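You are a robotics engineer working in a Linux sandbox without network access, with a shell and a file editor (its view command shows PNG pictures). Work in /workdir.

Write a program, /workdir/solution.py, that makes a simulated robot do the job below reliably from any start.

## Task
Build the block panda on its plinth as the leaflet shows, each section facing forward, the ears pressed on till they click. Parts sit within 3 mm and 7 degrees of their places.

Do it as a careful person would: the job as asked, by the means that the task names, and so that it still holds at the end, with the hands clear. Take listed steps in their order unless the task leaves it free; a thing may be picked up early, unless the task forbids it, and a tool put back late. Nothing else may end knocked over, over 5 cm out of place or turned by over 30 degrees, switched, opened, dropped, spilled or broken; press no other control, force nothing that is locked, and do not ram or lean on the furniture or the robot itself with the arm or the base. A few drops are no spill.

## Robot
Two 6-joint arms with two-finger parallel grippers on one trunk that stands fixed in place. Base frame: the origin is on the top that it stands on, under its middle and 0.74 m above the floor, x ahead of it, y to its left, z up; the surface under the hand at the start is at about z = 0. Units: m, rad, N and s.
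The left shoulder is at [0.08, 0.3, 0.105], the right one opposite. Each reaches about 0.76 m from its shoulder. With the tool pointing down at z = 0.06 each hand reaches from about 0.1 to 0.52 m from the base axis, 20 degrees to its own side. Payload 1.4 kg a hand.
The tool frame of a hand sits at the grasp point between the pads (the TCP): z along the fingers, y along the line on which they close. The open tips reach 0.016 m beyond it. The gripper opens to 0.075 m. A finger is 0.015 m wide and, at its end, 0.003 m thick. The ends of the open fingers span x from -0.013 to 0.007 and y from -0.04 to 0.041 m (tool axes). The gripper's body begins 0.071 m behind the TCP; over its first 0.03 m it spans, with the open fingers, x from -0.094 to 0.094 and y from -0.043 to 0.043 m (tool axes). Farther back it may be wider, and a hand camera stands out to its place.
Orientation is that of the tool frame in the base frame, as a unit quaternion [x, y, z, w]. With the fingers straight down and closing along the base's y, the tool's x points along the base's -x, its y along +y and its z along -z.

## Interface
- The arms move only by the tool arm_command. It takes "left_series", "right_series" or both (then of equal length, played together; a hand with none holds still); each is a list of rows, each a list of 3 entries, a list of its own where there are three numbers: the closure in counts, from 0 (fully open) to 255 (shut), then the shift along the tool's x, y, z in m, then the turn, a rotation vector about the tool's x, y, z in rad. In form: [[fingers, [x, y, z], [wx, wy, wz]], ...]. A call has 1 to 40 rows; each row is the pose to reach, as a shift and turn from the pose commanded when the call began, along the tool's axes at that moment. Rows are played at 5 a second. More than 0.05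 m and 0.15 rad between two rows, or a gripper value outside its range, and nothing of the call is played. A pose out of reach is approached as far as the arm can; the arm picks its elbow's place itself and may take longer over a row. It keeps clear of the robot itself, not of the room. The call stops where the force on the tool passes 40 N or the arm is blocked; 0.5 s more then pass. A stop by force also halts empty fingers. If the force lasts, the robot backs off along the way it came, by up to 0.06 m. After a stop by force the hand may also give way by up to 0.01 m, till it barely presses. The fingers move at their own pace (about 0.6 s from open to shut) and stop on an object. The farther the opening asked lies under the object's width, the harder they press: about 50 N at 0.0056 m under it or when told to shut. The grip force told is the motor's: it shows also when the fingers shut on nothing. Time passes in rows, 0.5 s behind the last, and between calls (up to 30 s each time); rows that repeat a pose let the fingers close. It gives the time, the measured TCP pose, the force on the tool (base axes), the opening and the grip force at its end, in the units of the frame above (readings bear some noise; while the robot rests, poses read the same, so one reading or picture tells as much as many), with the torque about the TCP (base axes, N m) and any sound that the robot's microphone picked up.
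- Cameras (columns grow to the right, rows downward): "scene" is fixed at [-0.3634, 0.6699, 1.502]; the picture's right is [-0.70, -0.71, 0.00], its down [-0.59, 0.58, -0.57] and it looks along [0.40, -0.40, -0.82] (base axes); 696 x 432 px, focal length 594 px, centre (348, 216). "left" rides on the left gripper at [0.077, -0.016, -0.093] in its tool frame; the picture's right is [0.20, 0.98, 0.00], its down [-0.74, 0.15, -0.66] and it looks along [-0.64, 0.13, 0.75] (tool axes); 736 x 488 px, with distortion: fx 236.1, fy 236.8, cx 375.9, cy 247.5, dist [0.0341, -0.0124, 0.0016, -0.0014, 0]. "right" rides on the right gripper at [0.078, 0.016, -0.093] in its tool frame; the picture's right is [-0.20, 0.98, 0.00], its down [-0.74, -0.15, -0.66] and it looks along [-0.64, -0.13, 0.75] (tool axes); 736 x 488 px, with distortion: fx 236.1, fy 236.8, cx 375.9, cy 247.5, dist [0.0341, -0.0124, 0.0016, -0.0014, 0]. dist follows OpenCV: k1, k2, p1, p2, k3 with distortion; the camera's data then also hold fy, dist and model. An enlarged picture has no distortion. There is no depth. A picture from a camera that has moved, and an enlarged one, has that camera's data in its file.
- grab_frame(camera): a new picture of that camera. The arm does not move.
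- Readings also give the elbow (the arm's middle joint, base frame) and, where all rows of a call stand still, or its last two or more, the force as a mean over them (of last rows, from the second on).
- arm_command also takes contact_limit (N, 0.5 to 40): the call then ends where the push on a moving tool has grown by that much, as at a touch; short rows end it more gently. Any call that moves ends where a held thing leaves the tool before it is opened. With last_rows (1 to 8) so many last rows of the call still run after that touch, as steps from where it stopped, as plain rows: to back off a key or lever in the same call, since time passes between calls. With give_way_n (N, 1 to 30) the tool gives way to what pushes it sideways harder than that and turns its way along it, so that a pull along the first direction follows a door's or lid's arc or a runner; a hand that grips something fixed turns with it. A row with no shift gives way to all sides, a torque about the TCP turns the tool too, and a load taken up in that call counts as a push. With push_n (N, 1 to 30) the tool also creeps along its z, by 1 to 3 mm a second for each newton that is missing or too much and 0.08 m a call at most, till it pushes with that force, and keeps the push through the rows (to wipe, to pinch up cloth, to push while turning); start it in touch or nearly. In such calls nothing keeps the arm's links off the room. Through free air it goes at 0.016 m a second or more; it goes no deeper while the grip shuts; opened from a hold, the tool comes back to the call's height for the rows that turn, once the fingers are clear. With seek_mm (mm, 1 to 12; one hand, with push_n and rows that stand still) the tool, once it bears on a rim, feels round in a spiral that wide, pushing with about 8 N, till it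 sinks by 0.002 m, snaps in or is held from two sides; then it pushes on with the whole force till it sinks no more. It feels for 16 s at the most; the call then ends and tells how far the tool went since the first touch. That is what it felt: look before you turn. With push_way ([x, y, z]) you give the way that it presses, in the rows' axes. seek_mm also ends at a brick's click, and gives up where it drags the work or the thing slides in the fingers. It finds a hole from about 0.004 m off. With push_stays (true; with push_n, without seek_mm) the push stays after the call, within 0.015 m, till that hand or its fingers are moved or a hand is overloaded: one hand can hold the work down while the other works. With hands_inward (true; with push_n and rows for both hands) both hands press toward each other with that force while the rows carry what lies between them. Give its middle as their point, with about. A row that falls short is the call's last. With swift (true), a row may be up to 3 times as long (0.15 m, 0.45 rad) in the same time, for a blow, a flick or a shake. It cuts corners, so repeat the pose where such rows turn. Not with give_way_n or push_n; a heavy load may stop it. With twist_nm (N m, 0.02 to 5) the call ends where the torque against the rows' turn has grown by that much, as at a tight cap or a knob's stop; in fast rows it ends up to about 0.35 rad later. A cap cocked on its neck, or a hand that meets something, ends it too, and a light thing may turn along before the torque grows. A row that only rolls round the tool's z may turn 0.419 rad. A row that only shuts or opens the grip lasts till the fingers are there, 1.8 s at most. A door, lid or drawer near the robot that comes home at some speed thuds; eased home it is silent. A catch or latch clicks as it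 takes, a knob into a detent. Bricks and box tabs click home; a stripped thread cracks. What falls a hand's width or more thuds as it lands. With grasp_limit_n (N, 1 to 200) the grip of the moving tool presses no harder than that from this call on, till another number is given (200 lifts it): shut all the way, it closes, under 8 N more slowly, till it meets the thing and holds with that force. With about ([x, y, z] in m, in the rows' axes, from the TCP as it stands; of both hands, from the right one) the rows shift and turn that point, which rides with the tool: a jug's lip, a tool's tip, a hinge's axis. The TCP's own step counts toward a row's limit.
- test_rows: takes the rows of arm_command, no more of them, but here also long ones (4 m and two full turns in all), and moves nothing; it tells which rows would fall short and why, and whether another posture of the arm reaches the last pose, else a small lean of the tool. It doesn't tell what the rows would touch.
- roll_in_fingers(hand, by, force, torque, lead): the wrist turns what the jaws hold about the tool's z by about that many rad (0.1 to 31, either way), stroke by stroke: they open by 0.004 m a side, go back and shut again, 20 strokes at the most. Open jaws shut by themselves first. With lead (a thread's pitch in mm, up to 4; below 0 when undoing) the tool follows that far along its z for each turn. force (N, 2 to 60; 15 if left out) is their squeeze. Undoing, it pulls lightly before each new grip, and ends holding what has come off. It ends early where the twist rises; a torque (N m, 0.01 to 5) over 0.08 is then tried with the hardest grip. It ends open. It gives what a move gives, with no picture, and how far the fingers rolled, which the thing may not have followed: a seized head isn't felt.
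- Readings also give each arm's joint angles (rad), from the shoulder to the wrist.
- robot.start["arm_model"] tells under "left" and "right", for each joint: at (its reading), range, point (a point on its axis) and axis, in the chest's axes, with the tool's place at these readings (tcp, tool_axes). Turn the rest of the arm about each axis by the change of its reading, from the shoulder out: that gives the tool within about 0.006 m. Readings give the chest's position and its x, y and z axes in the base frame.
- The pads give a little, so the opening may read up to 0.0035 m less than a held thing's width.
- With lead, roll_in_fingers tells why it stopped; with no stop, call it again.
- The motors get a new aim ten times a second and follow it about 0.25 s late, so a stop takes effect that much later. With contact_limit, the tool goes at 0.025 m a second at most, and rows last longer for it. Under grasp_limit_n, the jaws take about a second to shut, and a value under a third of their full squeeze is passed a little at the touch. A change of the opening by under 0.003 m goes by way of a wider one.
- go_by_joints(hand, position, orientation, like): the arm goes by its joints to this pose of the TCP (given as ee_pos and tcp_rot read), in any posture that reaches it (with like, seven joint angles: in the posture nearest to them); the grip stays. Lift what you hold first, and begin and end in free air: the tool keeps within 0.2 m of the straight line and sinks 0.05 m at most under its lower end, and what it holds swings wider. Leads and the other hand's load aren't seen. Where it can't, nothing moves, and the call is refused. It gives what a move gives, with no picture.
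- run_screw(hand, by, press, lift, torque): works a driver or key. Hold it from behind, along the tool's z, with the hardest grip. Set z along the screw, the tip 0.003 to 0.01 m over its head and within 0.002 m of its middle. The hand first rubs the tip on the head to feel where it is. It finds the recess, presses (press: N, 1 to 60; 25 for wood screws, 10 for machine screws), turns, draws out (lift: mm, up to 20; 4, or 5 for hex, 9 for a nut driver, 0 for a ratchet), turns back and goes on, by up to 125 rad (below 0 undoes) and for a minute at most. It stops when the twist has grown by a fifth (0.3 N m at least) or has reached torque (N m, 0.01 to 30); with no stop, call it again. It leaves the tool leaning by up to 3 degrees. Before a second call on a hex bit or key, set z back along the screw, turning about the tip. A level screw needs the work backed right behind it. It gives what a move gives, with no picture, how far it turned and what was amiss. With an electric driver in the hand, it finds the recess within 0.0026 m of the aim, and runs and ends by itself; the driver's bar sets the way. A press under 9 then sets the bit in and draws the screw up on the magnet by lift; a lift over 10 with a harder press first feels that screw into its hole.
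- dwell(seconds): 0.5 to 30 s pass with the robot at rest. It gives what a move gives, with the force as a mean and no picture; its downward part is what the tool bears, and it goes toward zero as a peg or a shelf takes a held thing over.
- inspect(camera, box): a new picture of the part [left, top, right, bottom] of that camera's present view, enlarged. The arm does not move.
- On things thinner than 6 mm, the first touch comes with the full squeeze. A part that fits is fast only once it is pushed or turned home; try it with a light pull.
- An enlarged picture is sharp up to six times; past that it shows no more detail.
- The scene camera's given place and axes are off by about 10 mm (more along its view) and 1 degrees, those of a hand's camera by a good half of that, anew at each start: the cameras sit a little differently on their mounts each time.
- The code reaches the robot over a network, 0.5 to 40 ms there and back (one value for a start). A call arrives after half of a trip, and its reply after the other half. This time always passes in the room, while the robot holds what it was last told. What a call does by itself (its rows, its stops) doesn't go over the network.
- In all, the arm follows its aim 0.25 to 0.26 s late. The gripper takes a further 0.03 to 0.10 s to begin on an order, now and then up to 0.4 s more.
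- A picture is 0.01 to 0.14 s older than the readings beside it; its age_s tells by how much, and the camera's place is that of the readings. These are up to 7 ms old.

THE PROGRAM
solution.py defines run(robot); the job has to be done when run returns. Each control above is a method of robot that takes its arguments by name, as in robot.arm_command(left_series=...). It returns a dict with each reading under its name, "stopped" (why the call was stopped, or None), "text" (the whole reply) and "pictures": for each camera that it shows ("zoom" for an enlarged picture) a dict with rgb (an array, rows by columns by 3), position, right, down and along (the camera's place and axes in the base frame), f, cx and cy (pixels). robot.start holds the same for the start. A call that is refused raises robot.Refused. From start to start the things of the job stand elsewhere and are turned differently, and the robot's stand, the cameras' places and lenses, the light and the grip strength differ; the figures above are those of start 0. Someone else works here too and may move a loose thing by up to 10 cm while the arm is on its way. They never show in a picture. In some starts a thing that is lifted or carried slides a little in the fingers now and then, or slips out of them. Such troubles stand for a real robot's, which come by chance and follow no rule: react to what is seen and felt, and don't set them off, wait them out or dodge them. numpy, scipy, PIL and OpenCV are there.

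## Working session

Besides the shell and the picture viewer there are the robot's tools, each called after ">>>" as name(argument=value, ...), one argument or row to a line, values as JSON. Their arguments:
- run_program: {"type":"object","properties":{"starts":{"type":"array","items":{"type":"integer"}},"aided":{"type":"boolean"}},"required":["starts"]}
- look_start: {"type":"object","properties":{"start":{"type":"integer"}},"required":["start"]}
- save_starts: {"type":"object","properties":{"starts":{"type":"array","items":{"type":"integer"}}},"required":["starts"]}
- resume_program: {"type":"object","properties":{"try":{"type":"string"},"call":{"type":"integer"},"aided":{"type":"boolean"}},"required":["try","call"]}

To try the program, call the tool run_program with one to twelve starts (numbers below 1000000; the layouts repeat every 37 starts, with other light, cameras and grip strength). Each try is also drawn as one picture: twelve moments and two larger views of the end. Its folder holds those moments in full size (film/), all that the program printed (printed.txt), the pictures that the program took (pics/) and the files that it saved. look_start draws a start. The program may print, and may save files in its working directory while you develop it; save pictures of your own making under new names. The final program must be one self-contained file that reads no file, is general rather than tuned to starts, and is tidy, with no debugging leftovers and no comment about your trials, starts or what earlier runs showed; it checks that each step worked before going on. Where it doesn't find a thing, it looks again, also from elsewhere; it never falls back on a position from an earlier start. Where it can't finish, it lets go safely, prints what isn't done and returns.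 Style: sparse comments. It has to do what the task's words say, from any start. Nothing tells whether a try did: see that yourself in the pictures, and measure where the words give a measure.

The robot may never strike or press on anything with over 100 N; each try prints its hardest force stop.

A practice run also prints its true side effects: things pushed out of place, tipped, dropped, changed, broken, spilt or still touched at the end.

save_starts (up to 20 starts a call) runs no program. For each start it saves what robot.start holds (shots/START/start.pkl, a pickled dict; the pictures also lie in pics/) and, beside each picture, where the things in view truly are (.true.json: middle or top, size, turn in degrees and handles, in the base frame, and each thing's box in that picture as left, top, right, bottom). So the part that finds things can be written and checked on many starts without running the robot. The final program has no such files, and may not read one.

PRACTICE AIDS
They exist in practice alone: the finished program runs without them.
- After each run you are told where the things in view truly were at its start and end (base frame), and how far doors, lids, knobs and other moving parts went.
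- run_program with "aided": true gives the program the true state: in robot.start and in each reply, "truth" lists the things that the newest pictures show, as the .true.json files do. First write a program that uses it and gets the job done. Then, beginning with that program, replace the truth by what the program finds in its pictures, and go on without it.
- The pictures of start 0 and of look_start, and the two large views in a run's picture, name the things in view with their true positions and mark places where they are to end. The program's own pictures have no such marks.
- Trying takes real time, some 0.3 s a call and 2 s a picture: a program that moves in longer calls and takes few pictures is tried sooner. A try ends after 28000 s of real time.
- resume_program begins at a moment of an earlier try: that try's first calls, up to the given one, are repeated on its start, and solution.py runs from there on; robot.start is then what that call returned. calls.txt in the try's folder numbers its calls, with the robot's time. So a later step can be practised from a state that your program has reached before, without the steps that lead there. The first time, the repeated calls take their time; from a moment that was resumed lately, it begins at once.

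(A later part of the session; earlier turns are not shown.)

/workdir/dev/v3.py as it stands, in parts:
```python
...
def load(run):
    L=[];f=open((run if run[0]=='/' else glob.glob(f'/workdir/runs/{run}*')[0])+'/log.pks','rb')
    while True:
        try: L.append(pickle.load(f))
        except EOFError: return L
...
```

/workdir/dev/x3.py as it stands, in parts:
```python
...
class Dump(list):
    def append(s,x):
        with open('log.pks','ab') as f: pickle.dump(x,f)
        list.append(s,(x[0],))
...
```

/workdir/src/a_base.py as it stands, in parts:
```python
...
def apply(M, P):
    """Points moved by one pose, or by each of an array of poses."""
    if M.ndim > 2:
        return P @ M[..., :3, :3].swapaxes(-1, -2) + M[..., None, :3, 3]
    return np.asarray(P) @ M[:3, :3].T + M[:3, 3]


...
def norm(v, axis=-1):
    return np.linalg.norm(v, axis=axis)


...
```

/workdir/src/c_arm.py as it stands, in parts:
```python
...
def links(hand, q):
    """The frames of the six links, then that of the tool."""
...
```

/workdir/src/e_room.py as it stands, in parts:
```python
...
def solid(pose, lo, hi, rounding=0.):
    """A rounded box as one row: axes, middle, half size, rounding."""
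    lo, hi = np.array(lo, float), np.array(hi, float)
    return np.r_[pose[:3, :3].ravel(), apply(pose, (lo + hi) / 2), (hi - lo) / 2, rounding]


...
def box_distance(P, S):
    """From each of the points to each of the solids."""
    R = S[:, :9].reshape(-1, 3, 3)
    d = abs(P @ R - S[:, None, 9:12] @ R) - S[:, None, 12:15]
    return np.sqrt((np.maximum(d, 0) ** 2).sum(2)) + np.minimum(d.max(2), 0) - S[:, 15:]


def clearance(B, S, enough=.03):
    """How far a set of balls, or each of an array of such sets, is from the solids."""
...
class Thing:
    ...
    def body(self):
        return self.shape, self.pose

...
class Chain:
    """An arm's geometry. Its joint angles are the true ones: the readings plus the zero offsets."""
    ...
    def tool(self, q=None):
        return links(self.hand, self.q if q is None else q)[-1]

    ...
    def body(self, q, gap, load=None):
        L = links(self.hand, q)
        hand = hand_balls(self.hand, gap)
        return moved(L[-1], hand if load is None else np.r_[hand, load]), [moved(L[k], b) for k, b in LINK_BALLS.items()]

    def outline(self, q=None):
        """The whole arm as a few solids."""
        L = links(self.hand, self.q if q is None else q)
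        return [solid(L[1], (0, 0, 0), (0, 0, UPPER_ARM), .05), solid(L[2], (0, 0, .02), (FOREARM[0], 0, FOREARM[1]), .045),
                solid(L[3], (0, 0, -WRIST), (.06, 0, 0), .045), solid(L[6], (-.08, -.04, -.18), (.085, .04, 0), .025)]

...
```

```bash
cd /workdir; cat src/d_vision.py
```

```text
# ---------------------------------------------------------------- pictures

AROUND = np.array([unit(d) for d in itertools.product((-1, 0, 1), repeat=3) if any(d)])


class View:
    """A pinhole picture; pose takes camera axes to the base frame."""

    def __init__(self, rgb, K, pose, valid=None):
        self.rgb, self.K, self.pose = rgb, K, pose
        self.size = rgb.shape[1::-1]
        self.valid = np.ones(rgb.shape[:2], np.float32) if valid is None else valid

    def project(self, P):
        X = apply(inv(self.pose), P) @ self.K.T
        return X[..., :2] / np.maximum(X[..., 2:], 1e-3)

    def pixels(self):
        return np.moveaxis(np.indices(self.valid.shape)[::-1], 0, -1)

    def rays(self, uv):
        uv = np.asarray(uv, float)
        return np.concatenate([uv, np.ones_like(uv[..., :1])], -1) @ (self.pose[:3, :3] @ np.linalg.inv(self.K)).T

    def on_level(self, uv, z):
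        d, eye = self.rays(uv), self.pose[:3, 3]
        return eye + d * ((z - eye[2]) / np.minimum(d[..., 2:], -1e-3))

    def warped(self, R, K, size):
        H = K @ R.T @ self.pose[:3, :3] @ np.linalg.inv(self.K)
        rgb = self.rgb
        if K[0, 0] < .7 * self.K[0, 0]:
            rgb = cv2.GaussianBlur(rgb, (0, 0), .45 * self.K[0, 0] / K[0, 0])
        rgb = cv2.warpPerspective(rgb, H, size, flags=cv2.INTER_LINEAR, borderMode=cv2.BORDER_REPLICATE)
        return View(rgb, K, frame(self.pose[:3, 3], R), cv2.warpPerspective(self.valid, H, size))

    def facing(self, point, radius, pixel):
        """The picture as a camera aimed at the point would see it, with a pixel of that size there."""
        z = point - self.pose[:3, 3]
        f = norm(z) / pixel
        z = unit(z)
        x = unit(np.cross(self.pose[:3, 1], z))
        n = int(radius / pixel)
        return self.warped(np.c_[x, np.cross(z, x), z], np.array([[f, 0, n], [0, f, n], [0, 0, 1]]), (2 * n + 1,) * 2)

    def cover(self, S):
        """The pixels on which these solids show."""
        mask = np.zeros(self.valid.shape, np.uint8)
        for s in S:
            P = skin(-s[12:15], s[12:15], max(.03, s[12:15].max() / 6)) @ s[:9].reshape(3, 3).T + s[9:12]
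            P = (P[:, None] + s[15] * AROUND).reshape(-1, 3)
            P = P[(P - self.pose[:3, 3]) @ self.pose[:3, 2] > .015]
            if len(P):
                cv2.fillConvexPoly(mask, cv2.convexHull(np.clip(self.project(P), -9e3, 9e3).astype(np.int32)), 1)
        return mask > 0

    def scaled(self, k):
        K = np.array([[k, 0, (k - 1) / 2], [0, k, (k - 1) / 2], [0, 0, 1]]) @ self.K
        return self.warped(self.pose[:3, :3], K, tuple(int(n * k) for n in self.size))


class Drawing:
    """Bodies, given as (shape, pose), as the view would show them; face 0 is the background."""

    def __init__(self, view, bodies, fine, over=1):
        K = np.array([[over, 0, (over - 1) / 2], [0, over, (over - 1) / 2], [0, 0, 1]]) @ view.K
        size = np.array(view.size) * over
        self.face = np.zeros(size[::-1], np.int32)
        eye, to_camera = view.pose[:3, 3], inv(view.pose)
        planes, body, group, colour, kind = [[[0, 0, 1e-3]]], [[-1]], [[0]], [[OTHER]], [[0]]
        faces = groups = 1
        for b in far_to_near(bodies, eye):
            shape, pose = bodies[b]
            m, e, M = shape.detail[fine], apply(inv(pose), eye), to_camera @ pose
            reach = ((m['quads'][:, 0] - e) * m['normal']).sum(1)
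            front = np.flatnonzero(reach < -1e-5)
            X = apply(M, m['quads'][front]) @ K.T
            uv = np.clip(X[..., :2] / np.maximum(X[..., 2:], 1e-3), -2e4, 2e4)
            keep = (X[..., 2].min(1) > 4 * MM) & (uv.max(1) > 0).all(1) & (uv.min(1) < size).all(1)
            front, uv = front[keep], uv[keep]
            away = m['anchor'][front] - e
            order = np.lexsort((norm(m['quads'][front].mean(1)[:, :2] - e[:2]), np.round(abs(away[:, 2]), 6),
                                np.round(norm(away[:, :2]), 6)))[::-1]
            front = front[order]
            for n, quad in enumerate(np.round(uv[order] * 16).astype(np.int32), faces):
                cv2.fillConvexPoly(self.face, quad, n, cv2.LINE_8, 4)
            planes.append(m['normal'][front] @ M[:3, :3].T @ np.linalg.inv(view.K) / reach[front, None])
            body.append(np.full(len(front), b))
            group.append(m['group'][front] + groups)
            colour.append(m['colour'])
            kind.append(m['kind'])
            faces, groups = faces + len(front), groups + len(m['colour'])
        self.planes, self.body, self.group, self.colour, self.kind = map(
            np.concatenate, (planes, body, group, colour, kind))


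def far_to_near(bodies, eye):
    """An order of drawing, from the plane that parts each two bodies best."""
    n = len(bodies)
    hides = np.zeros((n, n), bool)
    if n > 1:
        points = np.array([apply(M, corners(s.lo, s.hi)) for s, M in bodies])
        aim = points.mean(1) - eye
        wide = np.array([s.radius + PEG_HEIGHT for s, _ in bodies]) / norm(aim)
        aim /= norm(aim)[:, None]
        near = np.arccos(np.clip(aim @ aim.T, -1, 1)) < wide[:, None] + wide
        for a, b in zip(*np.nonzero(np.triu(near, 1))):
            axes = np.c_[bodies[a][1][:3, :3], bodies[b][1][:3, :3]]
            axes = np.c_[axes, -axes]
            end, start = (points[a] @ axes).max(0), (points[b] @ axes).min(0)
            k = np.argmax(start - end)
            if eye @ axes[:, k] > (start[k] + end[k]) / 2:
                hides[b, a] = True
            else:
                hides[a, b] = True
    order, left = [], list(range(n))
    while left:
        order.append(min(left, key=lambda i: hides[i, left].sum()))
        left.remove(order[-1])
    return order


OPPONENT = np.array([[.33, .34, .33], [1., -1., 0.], [.35, .35, -.7]], np.float32)


def smooth(image, sigma):
    return cv2.GaussianBlur(image, (0, 0), sigma)


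def grown(mask, radius):
    disc = cv2.getStructuringElement(cv2.MORPH_ELLIPSE, (2 * int(round(radius)) + 1,) * 2)
    return cv2.dilate(mask.astype(np.uint8), disc) > 0


def local_colours(image, group, weight, count, tile):
    """For each tile and group of faces, the mean colour which that group has around the tile."""
    h, w = group.shape
    ny, nx = h // tile + 1, w // tile + 1
    index = ((np.arange(h) // tile)[:, None] * nx + np.arange(w) // tile) * count + group
    sums = np.stack([np.bincount(index.ravel(), (weight * c).ravel(), ny * nx * count)
                     for c in (*cv2.split(image), 1)], -1).astype(np.float32).reshape(ny, nx, count * 4)
    total = 0
    for sigma, share in ((.8, 1), (2.5, 3e-3), (30, 1e-5)):
        A, B = [np.exp(-.5 * ((np.arange(n)[:, None] - np.arange(n)) / sigma) ** 2).astype(np.float32) for n in (ny, nx)]
        total = total + share * (B @ (A @ sums.reshape(ny, -1)).reshape(sums.shape))
    total = total.reshape(-1, 4)
    return total[:, :3] / (total[:, 3:] + 1e-12), index - group


class Template:
    """The drawn edges of each moving set of bodies, coloured from the picture itself."""

    def __init__(self, view, bodies, sets, blur, fine, by_class=False):
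        over = 2
        d = Drawing(view, bodies, fine, over)
        face = d.face[::over, ::over]
        group = d.group[face]
        disc = cv2.getStructuringElement(cv2.MORPH_ELLIPSE, (2 * int(1.3 * blur + .5) + 1,) * 2)
        small = group.astype(np.uint16)
        edge = cv2.dilate(small, disc) != cv2.erode(small, disc)
        if by_class:
            image = classify(view.rgb) @ CLASS_FEATURES
            table = CLASS_FEATURES[d.colour]
            drawn = table[d.group][d.face]
        else:
            image = view.rgb.astype(np.float32) @ OPPONENT.T
            used, index = np.unique(d.group, return_inverse=True)
            weight = view.valid * np.where(edge, .03, 1).astype(np.float32)
            table, base = local_colours(image, index[face], weight, len(used), max(12, int(5 * blur)))
            drawn = table[np.repeat(np.repeat(base, over, 0), over, 1) + index[d.face]]
        drawn = smooth(cv2.resize(drawn, view.size, interpolation=cv2.INTER_AREA), np.hypot(blur, .7))
        self.image = smooth(image, blur)
        self.noise = smooth(((self.image - drawn) ** 2).sum(2), 2 * blur + 2)
        self.drawn, self.body = drawn, d.body[face]

        # An edge moves with the nearest surface beside it.
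        v, u = np.nonzero(edge & (smooth(view.valid, blur + 1) > .97))
        step = max(1, int(blur))
        keep = (u + 3 * v) % (step * step) == 0
        u, v = u[keep], v[keep]
        r = len(disc) // 2
        around = np.array([(0, 0)] + [(round(r * np.cos(a)), round(r * np.sin(a))) for a in np.arange(8) * np.pi / 4])
        uu, vv = np.clip(u + around[:, :1], 0, view.size[0] - 1), np.clip(v + around[:, 1:], 0, view.size[1] - 1)
        faces = face[vv, uu]
        plane = d.planes[faces]
        nearness = plane[..., 0] * uu + plane[..., 1] * vv + plane[..., 2]
        best = nearness.argmax(0), np.arange(len(u))
        owner = d.body[faces[best]]
        points = view.pose[:3, 3] + view.rays(np.c_[u, v]) / nearness[best][:, None]
        slope = np.stack([cv2.Sobel(drawn, cv2.CV_32F, 1 - k, k, scale=1 / 8)[v, u] for k in (0, 1)], -1)
        self.view, self.parts = view, []
        for members in sets:
            k = np.isin(owner, members)
            self.parts.append((points[k], drawn[v[k], u[k]], slope[k], self.noise[v[k], u[k]]))
        self.share = step * step / (4 * np.pi * (blur ** 2 + 2))
        self.floor = (.15 if by_class else 3.) ** 2

    def equations(self, n, motion, pivot):
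        """Normal equations for a further nudge of set n, which has made that motion since it was drawn."""
        points, drawn, slope, noise = self.parts[n]
        if len(points) < 10:
            return np.zeros((6, 6)), np.zeros(6)
        view, points = self.view, apply(motion, points)
        uv = view.project(points).astype(np.float32)
        error = sample(self.image, uv) - drawn
        weight = self.share / (self.floor + .7 * noise + .3 * (error ** 2).sum(1))
        depth = (points - view.pose[:3, 3]) @ view.pose[:3, 2]
        P = view.K @ view.pose[:3, :3].T
        J = (P[:2] - uv[:, :, None] * P[2]) / depth[:, None, None]
        J = slope @ np.concatenate([J, np.cross((points - pivot)[:, None], J)], 2)
        J, weight = J.reshape(-1, 6), np.repeat(weight, 3)
        return (J.T * weight) @ J, -(J.T * weight) @ error.ravel()


def sample(image, uv):
    n = len(uv)
    grid = np.resize(uv, (n // 512 + 1, 512, 2))
    return cv2.remap(image, grid, None, cv2.INTER_LINEAR, borderMode=cv2.BORDER_REPLICATE).reshape(-1, 3)[:n]


# Colour class, weight, then the means, spreads and correlations of (brightness, red over green, green over blue).
COLOUR_MODEL = np.array([
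    [WHITE, .27, 4.43, .025, .141, .33, .040, .031, .12, -.35, .02],
    [WHITE, .72, 5.25, .033, .082, .24, .020, .029, -.31, -.54, .38],
    [BLACK, .41, 3.03, -.260, .255, .36, .107, .088, .10, -.06, -.71],
    [BLACK, .14, 3.46, .106, .259, .40, .065, .085, -.15, -.30, .66],
    [BLACK, .45, 4.00, -.014, .072, .34, .033, .027, .38, -.11, -.12],
    [RED, .12, 3.60, 1.07, .325, .33, .268, .071, .02, -.29, -.16],
    [RED, .18, 4.50, .923, .118, .29, .235, .035, -.70, -.53, .60],
    [YELLOW, .10, 4.37, .303, 1.54, .38, .045, .514, -.62, -.40, .60],
    [GREY, .15, 4.55, .048, .070, .35, .043, .036, -.30, -.40, .63],
    [BROWN, .15, 3.81, .130, .418, .42, .135, .093, .08, -.40, .49],
    [BROWN, .85, 4.50, .296, .351, .22, .037, .062, .09, .12, .78],
    [MAT, .03, 3.91, -.249, .299, .24, .032, .029, .18, -.05, -.28],
    [MAT, 1.95, 4.50, -.291, .305, .25, .023, .020, -.20, .11, -.47],
    [WOOD, 1.95, 5.02, .129, .258, .23, .017, .026, -.20, -.29, .22],
    [WOOD, .05, 5.42, .051, .221, .14, .039, .038, -.50, -.04, .23],
    [OTHER, .3, 4.8, 0, .2, 1.2, .8, .8, 0, 0, 0]])
CLASS_FEATURES = np.array([[1, 0, 0], [0, 1, 0], [0, 0, 1], [.3, -.5, .5], [.6, .4, 0], [0, 0, -1],
                           [0, 0, 0], [0, 0, 0], [0, 0, 0]], np.float32)
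# Which classes a face of each colour may show as, what with glare and reflections.
LOOKS_LIKE = np.array([[1, .08, 0, 0, .8, 0, 0, 0, .1], [.2, 1, 0, 0, .8, .05, 0, 0, .1], [.05, .05, 1, 0, .05, .1, 0, 0, .5],
                       [.05, 0, 0, 1, .05, .2, 0, .1, .5], [1, .6, .1, 0, 1, .05, 0, 0, .1], [.05, .1, 0, 0, .1, 1, 0, .05, .1]],
                      np.float32)


def colour_features(rgb):
    r, g, b = cv2.split(np.log(rgb.astype(np.float32) + 8))
    return np.stack([(r + g + b) / 3, r - g, g - b], -1)


def quadratic_terms(x):
    return np.concatenate([x, x * x, x * np.roll(x, 1, -1), np.ones_like(x[..., :1])], -1)


def colour_weights():
    rows = []
    for _, weight, *mean, s0, s1, s2, r01, r02, r12 in COLOUR_MODEL:
        A = np.linalg.inv(np.outer([s0, s1, s2], [s0, s1, s2]) * [[1, r01, r02], [r01, 1, r12], [r02, r12, 1]])
        rows.append([*A @ mean, *-np.diag(A) / 2, -A[0, 2], -A[0, 1], -A[1, 2],
                     np.log(weight * np.linalg.det(A) ** .5) - mean @ A @ mean / 2])
    return np.float32(rows).T, np.eye(9, dtype=np.float32)[COLOUR_MODEL[:, 0].astype(int)]


COLOUR_WEIGHTS, COLOUR_CLASS = colour_weights()


def classify(rgb):
    """For each pixel, how likely each colour class is."""
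    x = quadratic_terms(colour_features(rgb).reshape(-1, 3))
    p = np.exp(np.maximum(x @ COLOUR_WEIGHTS, -40)) @ COLOUR_CLASS
    return (p / p.sum(1, keepdims=True)).reshape(*rgb.shape[:2], 9)


def colour_cast(rgb):
    """The gains that give the mat and the table top their usual hues."""
    x = colour_features(smooth(rgb, 1)).reshape(-1, 3)
    shifts = [np.zeros((1, 3))]
    for usual, within in (((4.5, -.291, .305), (.5, .09, .15)), ((5.05, .129, .258), (.4, .06, .1))):
        shifts.append((x - usual)[(abs(x - usual) < within).all(1)])
    _, red, blue = np.median(np.concatenate(shifts), 0)
    return np.exp([-red, 0, blue])


def spread(shift_mm, turn_deg):
    """The information matrix of a pose known to within these amounts."""
    return np.diag(1 / np.r_[np.broadcast_to(shift_mm, 3) * MM, np.broadcast_to(turn_deg, 3) * DEG] ** 2)


class Rigid:
    """Bodies that move as one, with a belief about their common pose."""

    def __init__(self, pose, bodies, belief):
        self.pose = self.expected = pose
        self.bodies, self.belief = bodies, belief
        self.seen = np.zeros((6, 6))

    def placed(self):
        return [(shape, self.pose @ M) for shape, M in self.bodies]


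def apart(A, B):
    d = offset(A, B)
    return norm(d[:3]) + .03 * norm(d[3:])


def align(view, rigids, fixed, stages):
    """Moves the rigids till their drawing fits the picture. A stage is (scale, blur, fine, by class, most rounds)."""
    ends = np.cumsum([len(r.bodies) for r in rigids])
    sets = [range(e - len(r.bodies), e) for r, e in zip(rigids, ends)]
    for scale, blur, fine, by_class, rounds in stages:
        scaled = view if scale == 1 else view.scaled(scale)
        for _ in range(rounds):
            drawn = [r.pose for r in rigids]
            template = Template(scaled, [b for r in rigids for b in r.placed()] + fixed, sets, blur, fine, by_class)
            for n, r in enumerate(rigids):
                for _ in range(6):
                    r.seen, pull = template.equations(n, r.pose @ inv(drawn[n]), r.pose[:3, 3])
                    step = np.linalg.solve(r.seen + r.belief, pull - r.belief @ offset(r.expected, r.pose))
                    r.pose = nudge(r.pose, step)
                    if norm(step[:3]) + .05 * norm(step[3:]) < .03 * MM:
                        break
            if all(apart(r.pose, pose) < .15 * MM * blur / scale for r, pose in zip(rigids, drawn)):
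                break


COARSE = [(.25, 2, False, True, 1), (.25, 1.5, False, False, 1)]
ROUGH = [(.25, 1, False, False, 3)]
MIDDLE = [(.5, 1.5, True, False, 2), (.5, 1, True, False, 3)]
FINE = [(1, 1.5, True, False, 2), (1, 1, True, False, 3)]


def gains(view, others=()):
    """For each pixel and paint, the evidence that it shows that paint rather than bare ground or one of the others."""
    p = classify(smooth(view.rgb, .6))
    paint = p @ LOOKS_LIKE.T
    ground = p[..., MAT] + p[..., WOOD]
    if others:
        d = Drawing(view, others, False)
        colour = d.colour[d.group[d.face]]
        for c in np.unique(colour[colour <= BROWN]):
            ground = np.where(grown(colour == c, 1), np.maximum(ground, paint[..., c] * .3), ground)
    return np.log((paint + .08) / (ground[..., None] + .08)) * view.valid[..., None]


def slide(view, gain, bodies, reach):
    """The best score of the drawn bodies within so many pixels of their place, and the shift that has it."""
    d = Drawing(view, bodies, False)
    colour = d.colour[d.group[d.face]]
    x, y, w, h = cv2.boundingRect((colour <= BROWN).astype(np.uint8))
    if not w:
        return -np.inf, np.zeros(2)
    score = 0
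    for c in np.unique(colour[colour <= BROWN]):
        field = cv2.copyMakeBorder(gain[..., c], *[reach] * 4, cv2.BORDER_CONSTANT)[y:y + h + 2 * reach, x:x + w + 2 * reach]
        score = score + cv2.matchTemplate(field, np.float32(colour[y:y + h, x:x + w] == c), cv2.TM_CCORR)
    u = np.arange(-reach, reach + 1)
    _, best, _, at = cv2.minMaxLoc(np.float32(score - .02 * np.hypot(u, u[:, None])))
    return best, np.array(at) - reach


Match = collections.namedtuple('Match', 'seen colour edges gain misfit')


def match(view, bodies, others=()):
    """How much of the bodies shows, how well their colours and edges agree with the picture, and two sums for comparing."""
    t = Template(view, [*bodies, *others], [], 1., True)
    alone, shown = Drawing(view, bodies, False), (t.body >= 0) & (t.body < len(bodies))
    inside = shown * view.valid
    paint = np.minimum(alone.colour[alone.group[alone.face]], BROWN)
    gain = np.take_along_axis(gains(view, others), paint[..., None], 2)[..., 0]

    def energy(image):
        return sum((cv2.Sobel(image, cv2.CV_32F, 1 - k, k, scale=1 / 8) ** 2).sum(2) for k in (0, 1))
    whole, left = (np.log1p(energy(image) / 2) * (smooth(view.valid, 2) > .97) for image in (t.image, t.image - t.drawn))
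    near = grown(shown, 4)
    return Match(inside.sum() / ((alone.face > 0).sum() + 1), ((gain > 0) * inside).sum() / (inside.sum() + 1),
                 1 - left[near].sum() / (whole[near].sum() + 1), (gain * inside).sum(), left.sum())


def level_starts(*reaches):
    return [np.r_[np.cos(a), np.sin(a), 0, 0, 0, 0] * reach for reach in reaches for a in np.arange(6) * np.pi / 3]


def refit(view, rigid, others, starts, good=.22):
    """Aligns the rigid in two ways and, unless they agree on a good fit, from further starts; tells how well it fits."""
    def fit_of(trial):
        return match(view.scaled(.5), trial.placed(), others)

    def cost(trial):
        way = offset(rigid.pose, trial.pose)
        return match(view, trial.placed(), others).misfit + 60 * np.sqrt(way @ rigid.belief @ way)

    fits, reached, still = [], [], np.zeros(6)
    for n, (d, stages) in enumerate([(still, []), (still, COARSE + ROUGH), *[(d, ROUGH) for d in starts]]):
        trial = Rigid(rigid.pose, rigid.bodies, rigid.belief)
        trial.pose = nudge(rigid.pose, d)
        align(view, [trial], others, stages + MIDDLE)
        if all(apart(trial.pose, pose) > 1 * MM for pose in reached):
            reached.append(trial.pose)
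            align(view, [trial], others, FINE)
            fits += [trial] * all(apart(trial.pose, other.pose) > 1.2 * MM for other in fits)
        if n == 1 and len(fits) == 1 and fit_of(fits[0]).edges > good:
            break
    best = min(fits, key=cost) if len(fits) > 1 else fits[0]
    rigid.pose, rigid.seen = best.pose, best.seen
    return fit_of(best)
```

```bash
cd /workdir; cat dev/env.py dev/x3.py dev/k1.py dev/x4.py dev/t12.py dev/fake.py dev/f1.py
```

```text
import glob,sys,pickle,os,time,json
os.environ["OPENBLAS_NUM_THREADS"]="1"
for _f in sorted(glob.glob('/workdir/src/*.py')): exec(compile(open(_f).read(),_f,'exec'),globals())
np.set_printoptions(precision=4,suppress=True,linewidth=170)
NAMES={'weighted plinth':'plinth','hip section':'hip','belly section':'belly','panda arm':'arm','panda leg':'leg','panda foot':'foot','shoulder section':'shoulder','panda scarf':'scarf','snout section':'snout','eye section':'eyes','head top':'head','panda ear':'ear'}
def true_pose(t):
    k=NAMES[t['name']];s=SHAPES[k];M=frame(t['centre'])@turn(2,t['yaw']*DEG)
    hz=(s.lo[2]+s.hi[2]+(PEG_HEIGHT if len(s.pegs) else 0))/2
    return k,M@shift(-s.middle[0],-s.middle[1],-hz)
def pic_view(c):
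    K=np.array([[c['f'],0,c['cx']],[0,c.get('fy',c['f']),c['cy']],[0,0,1]]);rgb=c['rgb']
    if 'dist' in c: rgb=cv2.undistort(rgb,K,np.array(c['dist']))
    return View(rgb,K,frame(c['position'],Rotation.from_matrix(np.c_[c['right'],c['down'],c['along']]).as_matrix()))
def overlay(view,bodies,fine=True,gam=.7,col=(255,0,255),mode='body'):
    d=Drawing(view,bodies,fine);g=d.group[d.face]
    if mode=='body': g=(d.body[d.face]+1)*64+d.colour[g]*2+(d.kind[g]==0)*(g>0)
    g=g.astype(np.uint16);e=cv2.dilate(g,np.ones((2,2)))!=cv2.erode(g,np.ones((2,2)))
    o=((view.rgb/255.)**gam*255).astype(np.uint8);o[e]=o[e]*.35+np.array(col)*.65;return o
def sheet(ims,n=4,path='/workdir/m.png',size=None):
    if size: ims=[cv2.resize(i,size,interpolation=cv2.INTER_AREA) for i in ims]
    ims=ims+[ims[0]*0]*(-len(ims)%n)
    cv2.imwrite(path,np.vstack([np.hstack(ims[i:i+n]) for i in range(0,len(ims),n)])[...,::-1])
def label(im,s,y=18):
    im=np.ascontiguousarray(im);cv2.putText(im,s,(4,y),0,.55,(0,0,0),3);cv2.putText(im,s,(4,y),0,.55,(255,255,0),1);return im
def fmt(d): return np.r_[d[:3]/MM,d[3:]/DEG].round(2)
_run=run
exec(open('/workdir/dev/x2.py').read().split("def ru"+"n(")[0])
class Dump(list):
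    def append(s,x):
        with open('log.pks','ab') as f: pickle.dump(x,f)
        list.append(s,(x[0],))
LOG=Dump()
def pack(v): return (cv2.imencode('.jpg',np.clip(v.rgb,0,255).astype(np.uint8),[1,98,cv2.IMWRITE_JPEG_SAMPLING_FACTOR,cv2.IMWRITE_JPEG_SAMPLING_FACTOR_444])[1],v.K,v.pose.copy(),cv2.imencode('.png',np.uint8(v.valid>.5))[1])
class Counted:
    def __init__(s,r): s.r=r;s.n=0;s.start=r.start;s.Refused=r.Refused
    def __getattr__(s,k):
        def f(**a): s.n+=1;return getattr(s.r,k)(**a)
        return f
def on_play(r,dt,arm,path,**o):
    R=arm.reply;say('  play',arm.hand[0],len(path),{k:np.round(v,1).tolist() for k,v in o.items()} or '','err',fmt(offset(arm.tool(path[-1]),arm.tool())).round(1),'F',np.round(R[arm.hand+'_ft_force']),'gap %.1f'%(arm.gap/MM),'STOP '+r[:70] if r else '',{k:v for k,v in R.items() if k not in KEYS and 'allow' not in k and 'mean f' not in k and 'stopped' not in k} or '')
wrap(Arm,'play',on_play)
wrap(Job,'see_stack',lambda r,dt,job,arm,thing,n,first=False: say(' see %.1fs'%dt,thing.kind,fmt(offset(HERE,inv(r[1])@r[0])).round(1),'own',fmt(offset(job.room.place(n),r[1]))[[0,1,2,5]].round(1)))
_refit=refit
def refit(view,rigid,others,starts,*a):
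    p=rigid.pose;t=time.time();r=_refit(view,rigid,others,starts,*a)
    LOG.append(('refit',pack(view),[(kind_of(s),M) for s,M in rigid.placed()+others],len(rigid.bodies),p,rigid.pose,rigid.belief));say('  refit %d %.1fs'%(len(LOG)-1,time.time()-t),kind_of(rigid.bodies[0][0]),np.round(r[:3],2),fmt(offset(p,rigid.pose)).round(1))
    return r
wrap(Planner,'next_move',lambda p,dt,*a: say('PLAN %.1fs'%dt,p and (p.thing.kind,p.arm.hand,p.final,CARES.index(p.care),round(p.hold['width']/MM),'tilt',round(tilt_of(p.thing.pose@p.hold['pose'])/DEG),round(tilt_of(p.goal@p.hold['pose'])/DEG))))
wrap(Job,'take',lambda r,dt,job,p: say(' grip',fmt(offset(inv(p.hold['pose']),job.load.grip))))
wrap(Sight,'admit',lambda r,dt,s,arm,g,lead: say('ADMIT',g.kind,r.middle().round(3),round(min(lead,1e6)),'' if r.upright() else 'TIPPED'))
NT=[]
Trouble.__init__=lambda s,m: (Exception.__init__(s,m),say('TROUBLE',m),NT.append(m))[0]
def save(job):
    r=job.room;st=dict(call=ROBOT.n,things=[(t.kind,t.pose,t.step,t.lead,t.looks) for t in r.things],room=(r.mat,r.leaflet,r.floor),arms=[(a.offsets,a.mount,a.gains,a.counts,a.K,a.size) for a in job.arms],wanted=job.sight.wanted)
    pickle.dump(st,open('state%d.pkl'%ROBOT.n,'wb'));say('STATE call',ROBOT.n,'built',len(r.built()),'t',round(job.arms[0].reply['time']),round(job.arms[1].reply['time']))
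def restore(S):
    st=pickle.load(open(RESUME,'rb'));r=S.room
    for k,p,s,l,n in st['things']:
        t=Thing(k,p);t.step,t.lead,t.looks=s,l,n;r.things.append(t)
        if k=='plinth': r.plinth=t
    r.mat,r.leaflet,r.floor=st['room'];S.wanted=st['wanted'];S.learning=False;ROBOT.n=st['call']
    for a,x in zip(S.arms,st['arms']): a.offsets,a.mount,a.gains,a.counts,a.K,a.size=x;a.take_in(a.reply)
_adv=Job.advance
def advance(job,n):
    save(job)
    if n>LAST or len(NT)>9: raise KeyError('last')
    return _adv(job,n)
Job.advance=advance
if RESUME: Sight.survey=restore
else: wrap(Sight,'survey',lambda r,dt,S: (compare(S.room),print('survey views',sum(l[0]=='frame' for l in LOG),'real %.0f'%dt)))
def run(robot):
    global KEYS,ROBOT
    open('detail.txt','w');open('log.pks','w');t0=time.time();KEYS=set(robot.start)|{'stopped'};ROBOT=Counted(robot)
    if RESUME:
        d=pickle.load(open('/workdir/shots/0/start.pkl','rb'));ROBOT.start=dict(robot.start,pictures=d['pictures'])
    try: _run(ROBOT)
    except Exception: traceback.print_exc(limit=-4,file=sys.stdout)
    print('real %.0f'%(time.time()-t0),'calls',ROBOT.n)
exec(open('/workdir/dev/env.py').read());import re
D=[x for r in ('019_start0','019_start11') for x in pickle.load(open(f'/workdir/runs/{r}/probe.pkl','rb'))]
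B=[];OK=[]
for h,path,r,oq in D:
    m=re.search(r'\(row (\d+): ([^;]*)',r)
    if not m: OK.append(path[-1]);continue
    k=int(m.group(1))-1
    if 'meet' in m.group(2) and k>11: B.append((path[k-1],path[k],'other' in m.group(2)))
    elif 'meet' in m.group(2): B.append((None,path[k],0))
print(len(B),sum(b[0] is None for b in B));B=[b for b in B if b[0] is not None]
pickle.dump((B,OK),open('/tmp/bound.pkl','wb'))
a=Chain('left');o=Chain('right');nf=2*len(FINGER_BALLS)
rows=collections.defaultdict(list)
for q0,q1,other in B:
    q=(q0+q1)/2;hand,ls=a.body(q,.045);own=solid(links('left',q)[1],(0,0,0),(0,0,UPPER_ARM),.053)
    G=dict(finger=hand[:nf],body=hand[nf:-len(CAMERA_BALLS)],cam=hand[-len(CAMERA_BALLS):],upper=ls[0][4:],fore=ls[1],wrist=ls[2])
    S=dict(foot=STAND[1],pole=STAND[2],plate=STAND[3],mount=STAND[4],oplate=STAND[5],omount=STAND[6],own=own,oupper=o.outline()[0],ofore=o.outline()[1])
    c={(g,s):float(clearance(G[g],S[s][None],.1)) for g in G for s in S if not(s=='own' and g in('upper','fore'))}
    k=min(c,key=c.get);rows[k].append(c[k]/MM)
for k,v in sorted(rows.items(),key=lambda kv:-len(kv[1])): print(k,len(v),np.percentile(v,[2,10,50,90,98]).round())
import re
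def run(robot):
    arms=[Arm(robot,h) for h in HANDS];st=int(re.search(r'start(\d+)',os.getcwd()).group(1))
    for a,b in zip(arms,arms[::-1]): a.other=b;a.open_to(.045)
    for a in arms: a.play(a.eased([PARKED]))
    for a in arms: a.take_in(arms[1].reply)
    a=arms[st%2];rng=np.random.default_rng(st);out=[];t0=time.time();T0=a.tool();s=SIDE[a.hand]
    S=np.array(STAND[1:]+a.other.outline())
    def clear(q):
        hand,(up,*rest)=a.body(q,.045);own=solid(links(a.hand,q)[1],(0,0,0),(0,0,UPPER_ARM),.045)
        return min(clearance(hand[::2],np.r_[S,[own]],.08),clearance(np.concatenate([up[5:],*rest]),S,.08))
    while time.time()-t0<520:
        M=frame(rng.uniform([-.02,-.3,.005],[.25,.5,.06])*[1,s,1])@turn(2,rng.uniform(0,7))@turn(1,rng.uniform(-45,50)*DEG)@turn(0,rng.normal()*.1)@DOWN
        q=joints_for(a.hand,M)
        if a.slack(q)<.05 or not -.04<clear(q)<-.005 or clearance(a.body(q,.045)[0],np.array(STAND[:1]))<-.015: continue
        for _ in range(30):
            q1=q+rng.normal(size=6)*.2
            if a.slack(q1)>.05 and clear(q1)>.055: break
        else: continue
        q2=np.array([q1[0],-.2,1.8,.9,1.57,q1[5]])
        path=list(np.linspace(a.q,q2,6)[1:])+list(np.linspace(q2,q1,7)[1:])
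        if min(map(clear,path))<.05: continue
        fine=np.linspace(q1,q,16);k=max([0]+[i for i in range(16) if min(map(clear,fine[:i+1]))>.05]);path+=list(np.linspace(fine[k],q,29))
        rows=[[a.counts,(inv(T0)@a.tool(p))[:3,3].tolist(),rotvec(inv(T0)@a.tool(p)).tolist()] for p in path]
        try: r=robot.test_rows(**{a.hand+'_series':rows})['text']
        except robot.Refused as e: r='refused '+str(e)
        out.append((a.hand,np.array(path),r,a.other.q))
    pickle.dump(out,open('probe.pkl','wb'));print(len(out),collections.Counter(re.sub(r'[-\d., ]+',' ',o[2].split(';')[0])[:90] for o in out).most_common(8))
exec(open('/workdir/dev/env.py').read());exec(open('/workdir/dev/lay.py').read())
def room_of(st):
    L=layout(st);room=Room();room.floor[:]=1
    room.things=[Thing(*true_pose(t)) for t in L if t['name'] in NAMES]
    best=None
    for x in (.345,.295):
        for y in np.arange(-.145,.31,.05):
            room.mat=shift(x,y);e=sum(abs(apply(t.pose,t.shape.corners)[:,2].min()-room.level(t.middle()))>.004 for t in room.things)+abs(y-room.things[0].pose[1,3])*3+abs(x+.02-room.things[0].pose[0,3])*3
            if best is None or e<best[0]: best=(e,x,y)
    room.plinth=room.things[0];room.plinth.step=0;room.mat=shift(*best[1:]);room.leaflet=shift(best[1]+.19,best[2])
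    if st in (2,9): room.leaflet=shift(.535,{2:-.025,9:-.07}[st])
    for t in room.things: t.pose[2,3]+=(room.level(t.middle()) if t.step is None else .009)-apply(t.pose,t.shape.corners)[:,2].min()
    return room
if __name__=='__main__':
  rng=np.random.default_rng(int(sys.argv[1]))
  for st in map(int,sys.argv[2:] or range(20)):
    room=room_of(st);arms=[Chain(h) for h in HANDS];P=Planner(room,arms);pl=room.things[0];out=[];t0=time.time()
    for a,b in zip(arms,arms[::-1]): a.other=b;a.offsets=rng.normal(size=6)*2*DEG*(sys.argv[1]!='0')
    for n,s in enumerate(STEPS[1:],1):
        goal=pl.pose@s.place;res='';c=[t for t in room.things if t.kind==s.kind and t.step is None]
        if not c: room.things.append(Thing(s.kind,goal));room.things[-1].step=n;out.append('none');continue
        for _ in range(5):
            m=p=P.next_move(c,[goal]+[goal@HALF_TURN]*(s.kind in SYMMETRIC))
            if not m: t=c[0];res+='FAIL'+str(t.middle().round(2));break
            t=p.thing;final=p.final;a=p.arm;res+='*'*CARES.index(p.care)+('' if t in c else '('+t.kind+')')+a.hand[0]
            tool=t.pose@p.hold['pose'];q=a.solve(shift(z=rise_above(t.shape,t.pose,tool))@tool)[0]
            r=P.route(a,q,p.hold['width']+2*p.care.play);res+='!' if r is None else str(len(r))
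            a.q=a.solve(shift(z=.02)@tool)[0]
            q=a.solve(frame(apply(frame(R=goal[:3,:3]),s.aside)*final+[0,0,HOVER])@p.goal@p.hold['pose'])[0]
            r=None if q is None else P.route(a,q,p.hold['width'],moved(inv(p.hold['pose']),part_balls(t.shape)),[t]);res+='!' if r is None else str(len(r))
            t.pose=p.goal;tool=t.pose@p.hold['pose'];a.q=a.solve(shift(z=rise_above(t.shape,t.pose,tool))@tool)[0]
            r=P.route(a,PARKED,p.hold['width']+2*p.care.play);res+='!' if r is None else '';a.q=PARKED
            if final: break
        t.pose=goal;t.step=n;out.append(res)
    print('%2d'%st,' '.join(out),round(time.time()-t0,1),flush=True)
"""A kinematic stand-in robot, only to shake out the program's logic offline."""
exec(open('/workdir/dev/t12.py').read().split("if __name__")[0].replace("exec(open('/workdir/dev/env.py').read());",""))
RGB={WHITE:(215,208,190),BLACK:(52,53,49),RED:(175,55,45),YELLOW:(200,150,30),GREY:(130,126,118),BROWN:(122,88,60),MAT:(72,100,72),WOOD:(178,155,118),OTHER:(190,190,185)}
def box_shape(lo,hi,col):
    s=Shape();ring=np.array([[lo[0],lo[1]],[hi[0],lo[1]],[hi[0],hi[1]],[lo[0],hi[1]]]);s.boxes.append([lo,hi]);s.add(np.c_[ring,[hi[2]]*4],col,0,(9,9,0))
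    for k in range(4): s.add(upright_quad(ring[k],ring[(k+1)%4],lo[2],hi[2]),col,2+k,(9,9,0))
    return s.finish()
class Fake:
    class Refused(Exception): pass
    def __init__(s,st,seed=0):
        s.rng=rng=np.random.default_rng(seed);s.room=room_of(st);s.start=d=pickle.load(open(f'/workdir/shots/{st}/start.pkl','rb'));s.t=0;s.calls=0
        s.q={h:np.delete(d[h+'_joint angles'],2) for h in HANDS};s.off={h:rng.normal(size=6)*2*DEG for h in HANDS};s.gap=dict.fromkeys(HANDS,.075);s.held={}
        s.mount={h:nudge(inv(links(h,s.q[h])[-1])@pic_view(d['pictures'][h]).pose,rng.normal(size=6)*[.003,.003,.003,.008,.008,.008]) for h in HANDS}
        s.K=pic_view(d['pictures']['left']).K;s.leaf=[(box_shape((0,y,z),(.005,y+.042,z+.03),WHITE),s.room.leaflet@turn(1,LEAFLET_LEAN)) for y in np.arange(-.21,.2,.042) for z in np.arange(0,.29,.03)];s.hook=None;s.worst=1
    def tool(s,h): return links(h,s.q[h]+s.off[h])[-1]
    def draw(s,h,K,R=np.eye(3)):
        v=View(np.zeros((488,736,3),np.float32),K,s.tool(h)@s.mount[h]@frame(R=R));px=np.moveaxis(np.indices((488,736))[::-1],0,-1)
        g=v.on_level(px,.009);im=np.empty((488,736,3),np.float32);im[:]=RGB[WOOD];im[(abs(apply(inv(s.room.mat),g))[...,:2]<MAT_SIZE[:2]/2).all(2)]=RGB[MAT];im[(g[...,0]<-.08)|(g[...,0]>.74)]=RGB[OTHER]
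        im[v.cover([solid(s.room.leaflet@turn(1,LEAFLET_LEAN),(0,-.21,0),(.004,.21,.3))])]=RGB[WHITE]
        d=Drawing(v,[t.body() for t in s.room.things]+[(f,s.tool(h)@M) for f,M in fingers(s.gap[h])],True,2)
        tab=np.float32([np.array(RGB[c])*(1 if k==0 or k==26 else .55+.37*((k*7)%11)/11) for c,k in zip(d.colour,d.kind)])[d.group][d.face]
        a=cv2.resize(np.float32(d.face>0),(736,488),interpolation=cv2.INTER_AREA)[...,None];tab[d.face==0]=0
        im=im*(1-a)+cv2.resize(tab,(736,488),interpolation=cv2.INTER_AREA);im=smooth(im,.7)+s.rng.standard_normal(im.shape,np.float32)*2
        s.calls+=1
        return dict(rgb=np.clip(im,0,255).astype(np.uint8),f=K[0,0],cx=K[0,2],cy=K[1,2])
    def grab_frame(s,camera): K=s.K.copy();K[1,1]=K[0,0];return dict(pictures={camera:s.draw(camera,K)})
    def inspect(s,camera,box):
        k=736/(box[2]-box[0]);K=np.array([[s.K[0,0]*k,0,(s.K[0,2]-box[0])*k],[0,s.K[0,0]*k,(s.K[1,2]-box[1])*k],[0,0,1]]);return dict(pictures={'zoom':s.draw(camera,K)})
    def reply(s,stopped=None):
        r=dict(stopped=stopped,time=s.t,text='');s.calls+=1
        for h in HANDS: r.update({h+'_joint angles':np.insert(s.q[h],2,0),h+'_finger_gap':s.gap[h],h+'_ft_force':[0,0,0],h+'_finger_force':50.*(h in s.held)})
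        return r
    def dwell(s,seconds): s.t+=seconds;return s.reply()
    def arm_command(s,left_series=None,right_series=None,**o):
        h,rows=('left',left_series) if left_series else ('right',right_series);A=links(h,s.q[h])[-1];last=HERE;assert 0<len(rows)<=40
        if s.hook: s.hook(s)
        for c,p,w in rows:
            M=frame(p,rot(w));d=offset(last,M);last=M;s.t+=.2
            if norm(d[:3])>.05 or norm(d[3:])>.15: raise s.Refused(str(d))
            q=joints_for(h,A@M)
            if np.isfinite(q).all(): s.q[h]=np.clip(q,JOINT_LOW,JOINT_HIGH)
            want=.075*(1-c/255);T=s.tool(h)
            if h in s.held:
                t,G=s.held[h];t.pose=T@G
                if 'contact_limit' in o:
                    B=moved(t.pose,balls(skin(t.shape.lo+[.008,.008,0],t.shape.hi-[.008,.008,0],.008),0));S=np.array([x for u in s.room.things if u is not t for x in solids(u.shape,u.pose)[:len(u.shape.boxes)]]+mat_solids(s.room.mat)+STAND[:1]);e=clearance(B,S)-.0005*0
                    if e<-.0005:
                        s.q[h]=joints_for(h,shift(z=-e-.0005)@T)-s.off[h];t.pose=s.tool(h)@G;r=s.reply('contact');r.update({'heard':'snap'} if t.kind=='ear' else {});return r
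                if want>s.gap[h]: 
                    del s.held[h];t.pose=frame(t.middle())@turn(2,heading(t.pose))@frame(-t.shape.middle) if t.upright() else t.pose
            if h not in s.held:
                if want<s.gap[h]-.001:
                    for t in s.room.things:
                        a,b=spans(t.shape,(inv(t.pose)@T)[None],PAD[None]);a,b=a[0,0],b[0,0]
                        if -s.gap[h]/2-.002<a<b<s.gap[h]/2+.002 and b-a>want:
                            t.pose=frame(-T[:3,1]*(a+b)/2)@t.pose;s.held[h]=t,inv(T)@t.pose;want=b-a
                s.gap[h]=want
            B=moved(T,hand_balls(h,s.gap[h]));e=clearance(B,s.room.obstacles([t for t,_ in s.held.values()]))
            if e<-.003 and e<s.worst-.002: s.worst=e;print('  FAKE touch %.1f'%(e/MM),h,T[:3,3].round(3))
        s.t+=.5
        return s.reply()
exec(open('/workdir/solution.py').read());exec(open('/workdir/dev/fake.py').read())
st=int(sys.argv[1]);os.makedirs(f'/tmp/f_start{st}',exist_ok=True);os.chdir(f'/tmp/f_start{st}');R=Fake(st,int(sys.argv[2]) if sys.argv[2:] else 0);t0=time.time();run(R)
print([(R.off[h]/DEG).round(1) for h in HANDS],R.t,R.calls,time.time()-t0)
```

```bash
cd /workdir; ls -la /tmp/bound.pkl; cat > dev/k2.py <<'E'
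exec(open('/workdir/dev/env.py').read())
B,OK=pickle.load(open('/tmp/bound.pkl','rb'))
a=Chain('left');o=Chain('right');nf=2*len(FINGER_BALLS)
rows=collections.defaultdict(list)
for q0,q1,other in B:
    q=(q0+q1)/2;hand,ls=a.body(q,.045);L=links('left',q);own=solid(L[1],(0,0,0),(0,0,UPPER_ARM),.053)
    G=dict(finger=hand[:nf],body=hand[nf:-len(CAMERA_BALLS)],cam=hand[-len(CAMERA_BALLS):],upper=ls[0][4:],fore=ls[1],wrist=ls[2])
    S=dict(foot=STAND[1],pole=STAND[2],plate=STAND[3],mount=STAND[4],oplate=STAND[5],omount=STAND[6],own=own,oupper=o.outline()[0],ofore=o.outline()[1])
    c={(g,s):float(clearance(G[g],S[s][None],.1)) for g in G for s in S if not(s=='own' and g in('upper','fore'))}
    k=min(c,key=c.get);d=box_distance(G[k[0]][:,:3],S[k[1]][None])[0]-G[k[0]][:,3];p=G[k[0]][d.argmin(),:3]
    rows[k].append((c[k]/MM,*p/MM,*apply(inv(L[1]),p)/MM,*apply(inv(L[6]),p)/MM,norm(a.tool(q0)[:3,3]-a.tool(q1)[:3,3])/MM,other))
for k,v in sorted(rows.items(),key=lambda kv:-len(kv[1])): v=np.array(v);print(k,len(v),np.percentile(v[:,0],[2,10,50,90,98]).round(),'step',np.median(v[:,10]).round(1),'other',v[:,11].mean().round(2))
im=np.full((900,1500,3),255,np.uint8)
def dot(x,y,c): cv2.circle(im,(int(x),int(y)),3,tuple(map(int,cv2.applyColorMap(np.uint8([[np.clip((c+25)*5,0,255)]]),cv2.COLORMAP_JET)[0,0])),-1)
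for k,v in rows.items():
    for r in v:
        if k[1] in('plate','mount'): dot(300+(r[2]-300)*2,420-r[1]*2,r[0]);dot(300+(r[2]-300)*2,880-r[3]*2,r[0])
        if k[1]=='own': dot(800+r[4]*2,700-r[6]*2,r[0]);dot(1100+r[5]*2,700-r[6]*2,r[0])
        if k[1] in('foot','pole'): dot(1370+r[2]*1,200-r[1]*1,r[0]);dot(1370+r[2]*1,880-r[3]*1,r[0])
cv2.rectangle(im,(300-202,420-194),(300+202,420-46),(0,0,0));cv2.circle(im,(300,300),116,(0,0,0))
for x in (800,1100): cv2.rectangle(im,(x-106,700),(x+106,700-528),(0,0,0))
cv2.circle(im,(1370,200),50,(0,0,0))
cv2.imwrite('m.png',im)
E
python dev/k2.py
```

```text
-rw-r--r-- 1 agent agent 287993 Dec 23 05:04 /tmp/bound.pkl
('cam', 'own') 532 [-26. -20. -12.  -2.  19.] step 4.6 other 0.0
('body', 'own') 471 [-23. -19. -11.   7.  16.] step 4.4 other 0.0
('finger', 'own') 139 [-12. -11.  -8.   8.  16.] step 4.1 other 0.0
('finger', 'foot') 137 [-24. -17.  -9.  -2.  35.] step 3.7 other 0.0
('finger', 'plate') 66 [-6. -5.  5. 17. 24.] step 3.9 other 0.0
('cam', 'pole') 38 [-44. -32. -19. -11.  -4.] step 5.2 other 0.0
('finger', 'oupper') 37 [-21. -18.  -6.   2.  11.] step 4.7 other 0.49
('cam', 'foot') 28 [-26. -22. -15.  -5.  -2.] step 3.9 other 0.0
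('fore', 'pole') 20 [-28. -26. -10.  14.  30.] step 5.2 other 0.2
('body', 'foot') 20 [-21. -18. -13.  -6.  31.] step 4.0 other 0.0
('body', 'pole') 19 [-28. -23. -17.  -0.  32.] step 4.4 other 0.0
('body', 'omount') 18 [-13. -10.  -3.   9.  23.] step 5.3 other 0.33
('finger', 'omount') 17 [-6. -5.  1. 12. 18.] step 5.5 other 0.41
('wrist', 'own') 16 [-25. -22.  -3.  15.  21.] step 4.7 other 0.0
('cam', 'mount') 15 [-13. -10.  -5.   1.   1.] step 3.7 other 0.0
('finger', 'oplate') 13 [-6. -6.  6. 12. 21.] step 5.8 other 0.0
('body', 'mount') 8 [-26. -22.  -6.   5.   6.] step 3.7 other 0.0
('body', 'oupper') 8 [-21. -17.  -3.  13.  20.] step 4.6 other 0.38
('finger', 'pole') 7 [-21. -21.  -1.  47.  49.] step 5.4 other 0.0
('finger', 'mount') 6 [-29. -27. -10.  -3.  -0.] step 4.3 other 0.0
('wrist', 'pole') 6 [-30. -28. -17. -15. -15.] step 3.6 other 0.0
('cam', 'oupper') 6 [-25. -23. -15.  -2.   3.] step 5.4 other 0.5
('wrist', 'oupper') 5 [-16. -16.  -7.  17.  26.] step 5.2 other 0.2
('body', 'plate') 5 [-7. -7. -5.  8. 12.] step 3.2 other 0.0
('cam', 'oplate') 4 [ 4.  4. 13. 25. 26.] step 8.0 other 0.0
('cam', 'omount') 3 [-13. -13. -12.   9.  13.] step 3.8 other 0.67
('wrist', 'foot') 1 [-5. -5. -5. -5. -5.] step 1.8 other 0.0
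('wrist', 'omount') 1 [-18. -18. -18. -18. -18.] step 4.6 other 1.0
('cam', 'plate') 1 [31. 31. 31. 31. 31.] step 4.2 other 0.0
```

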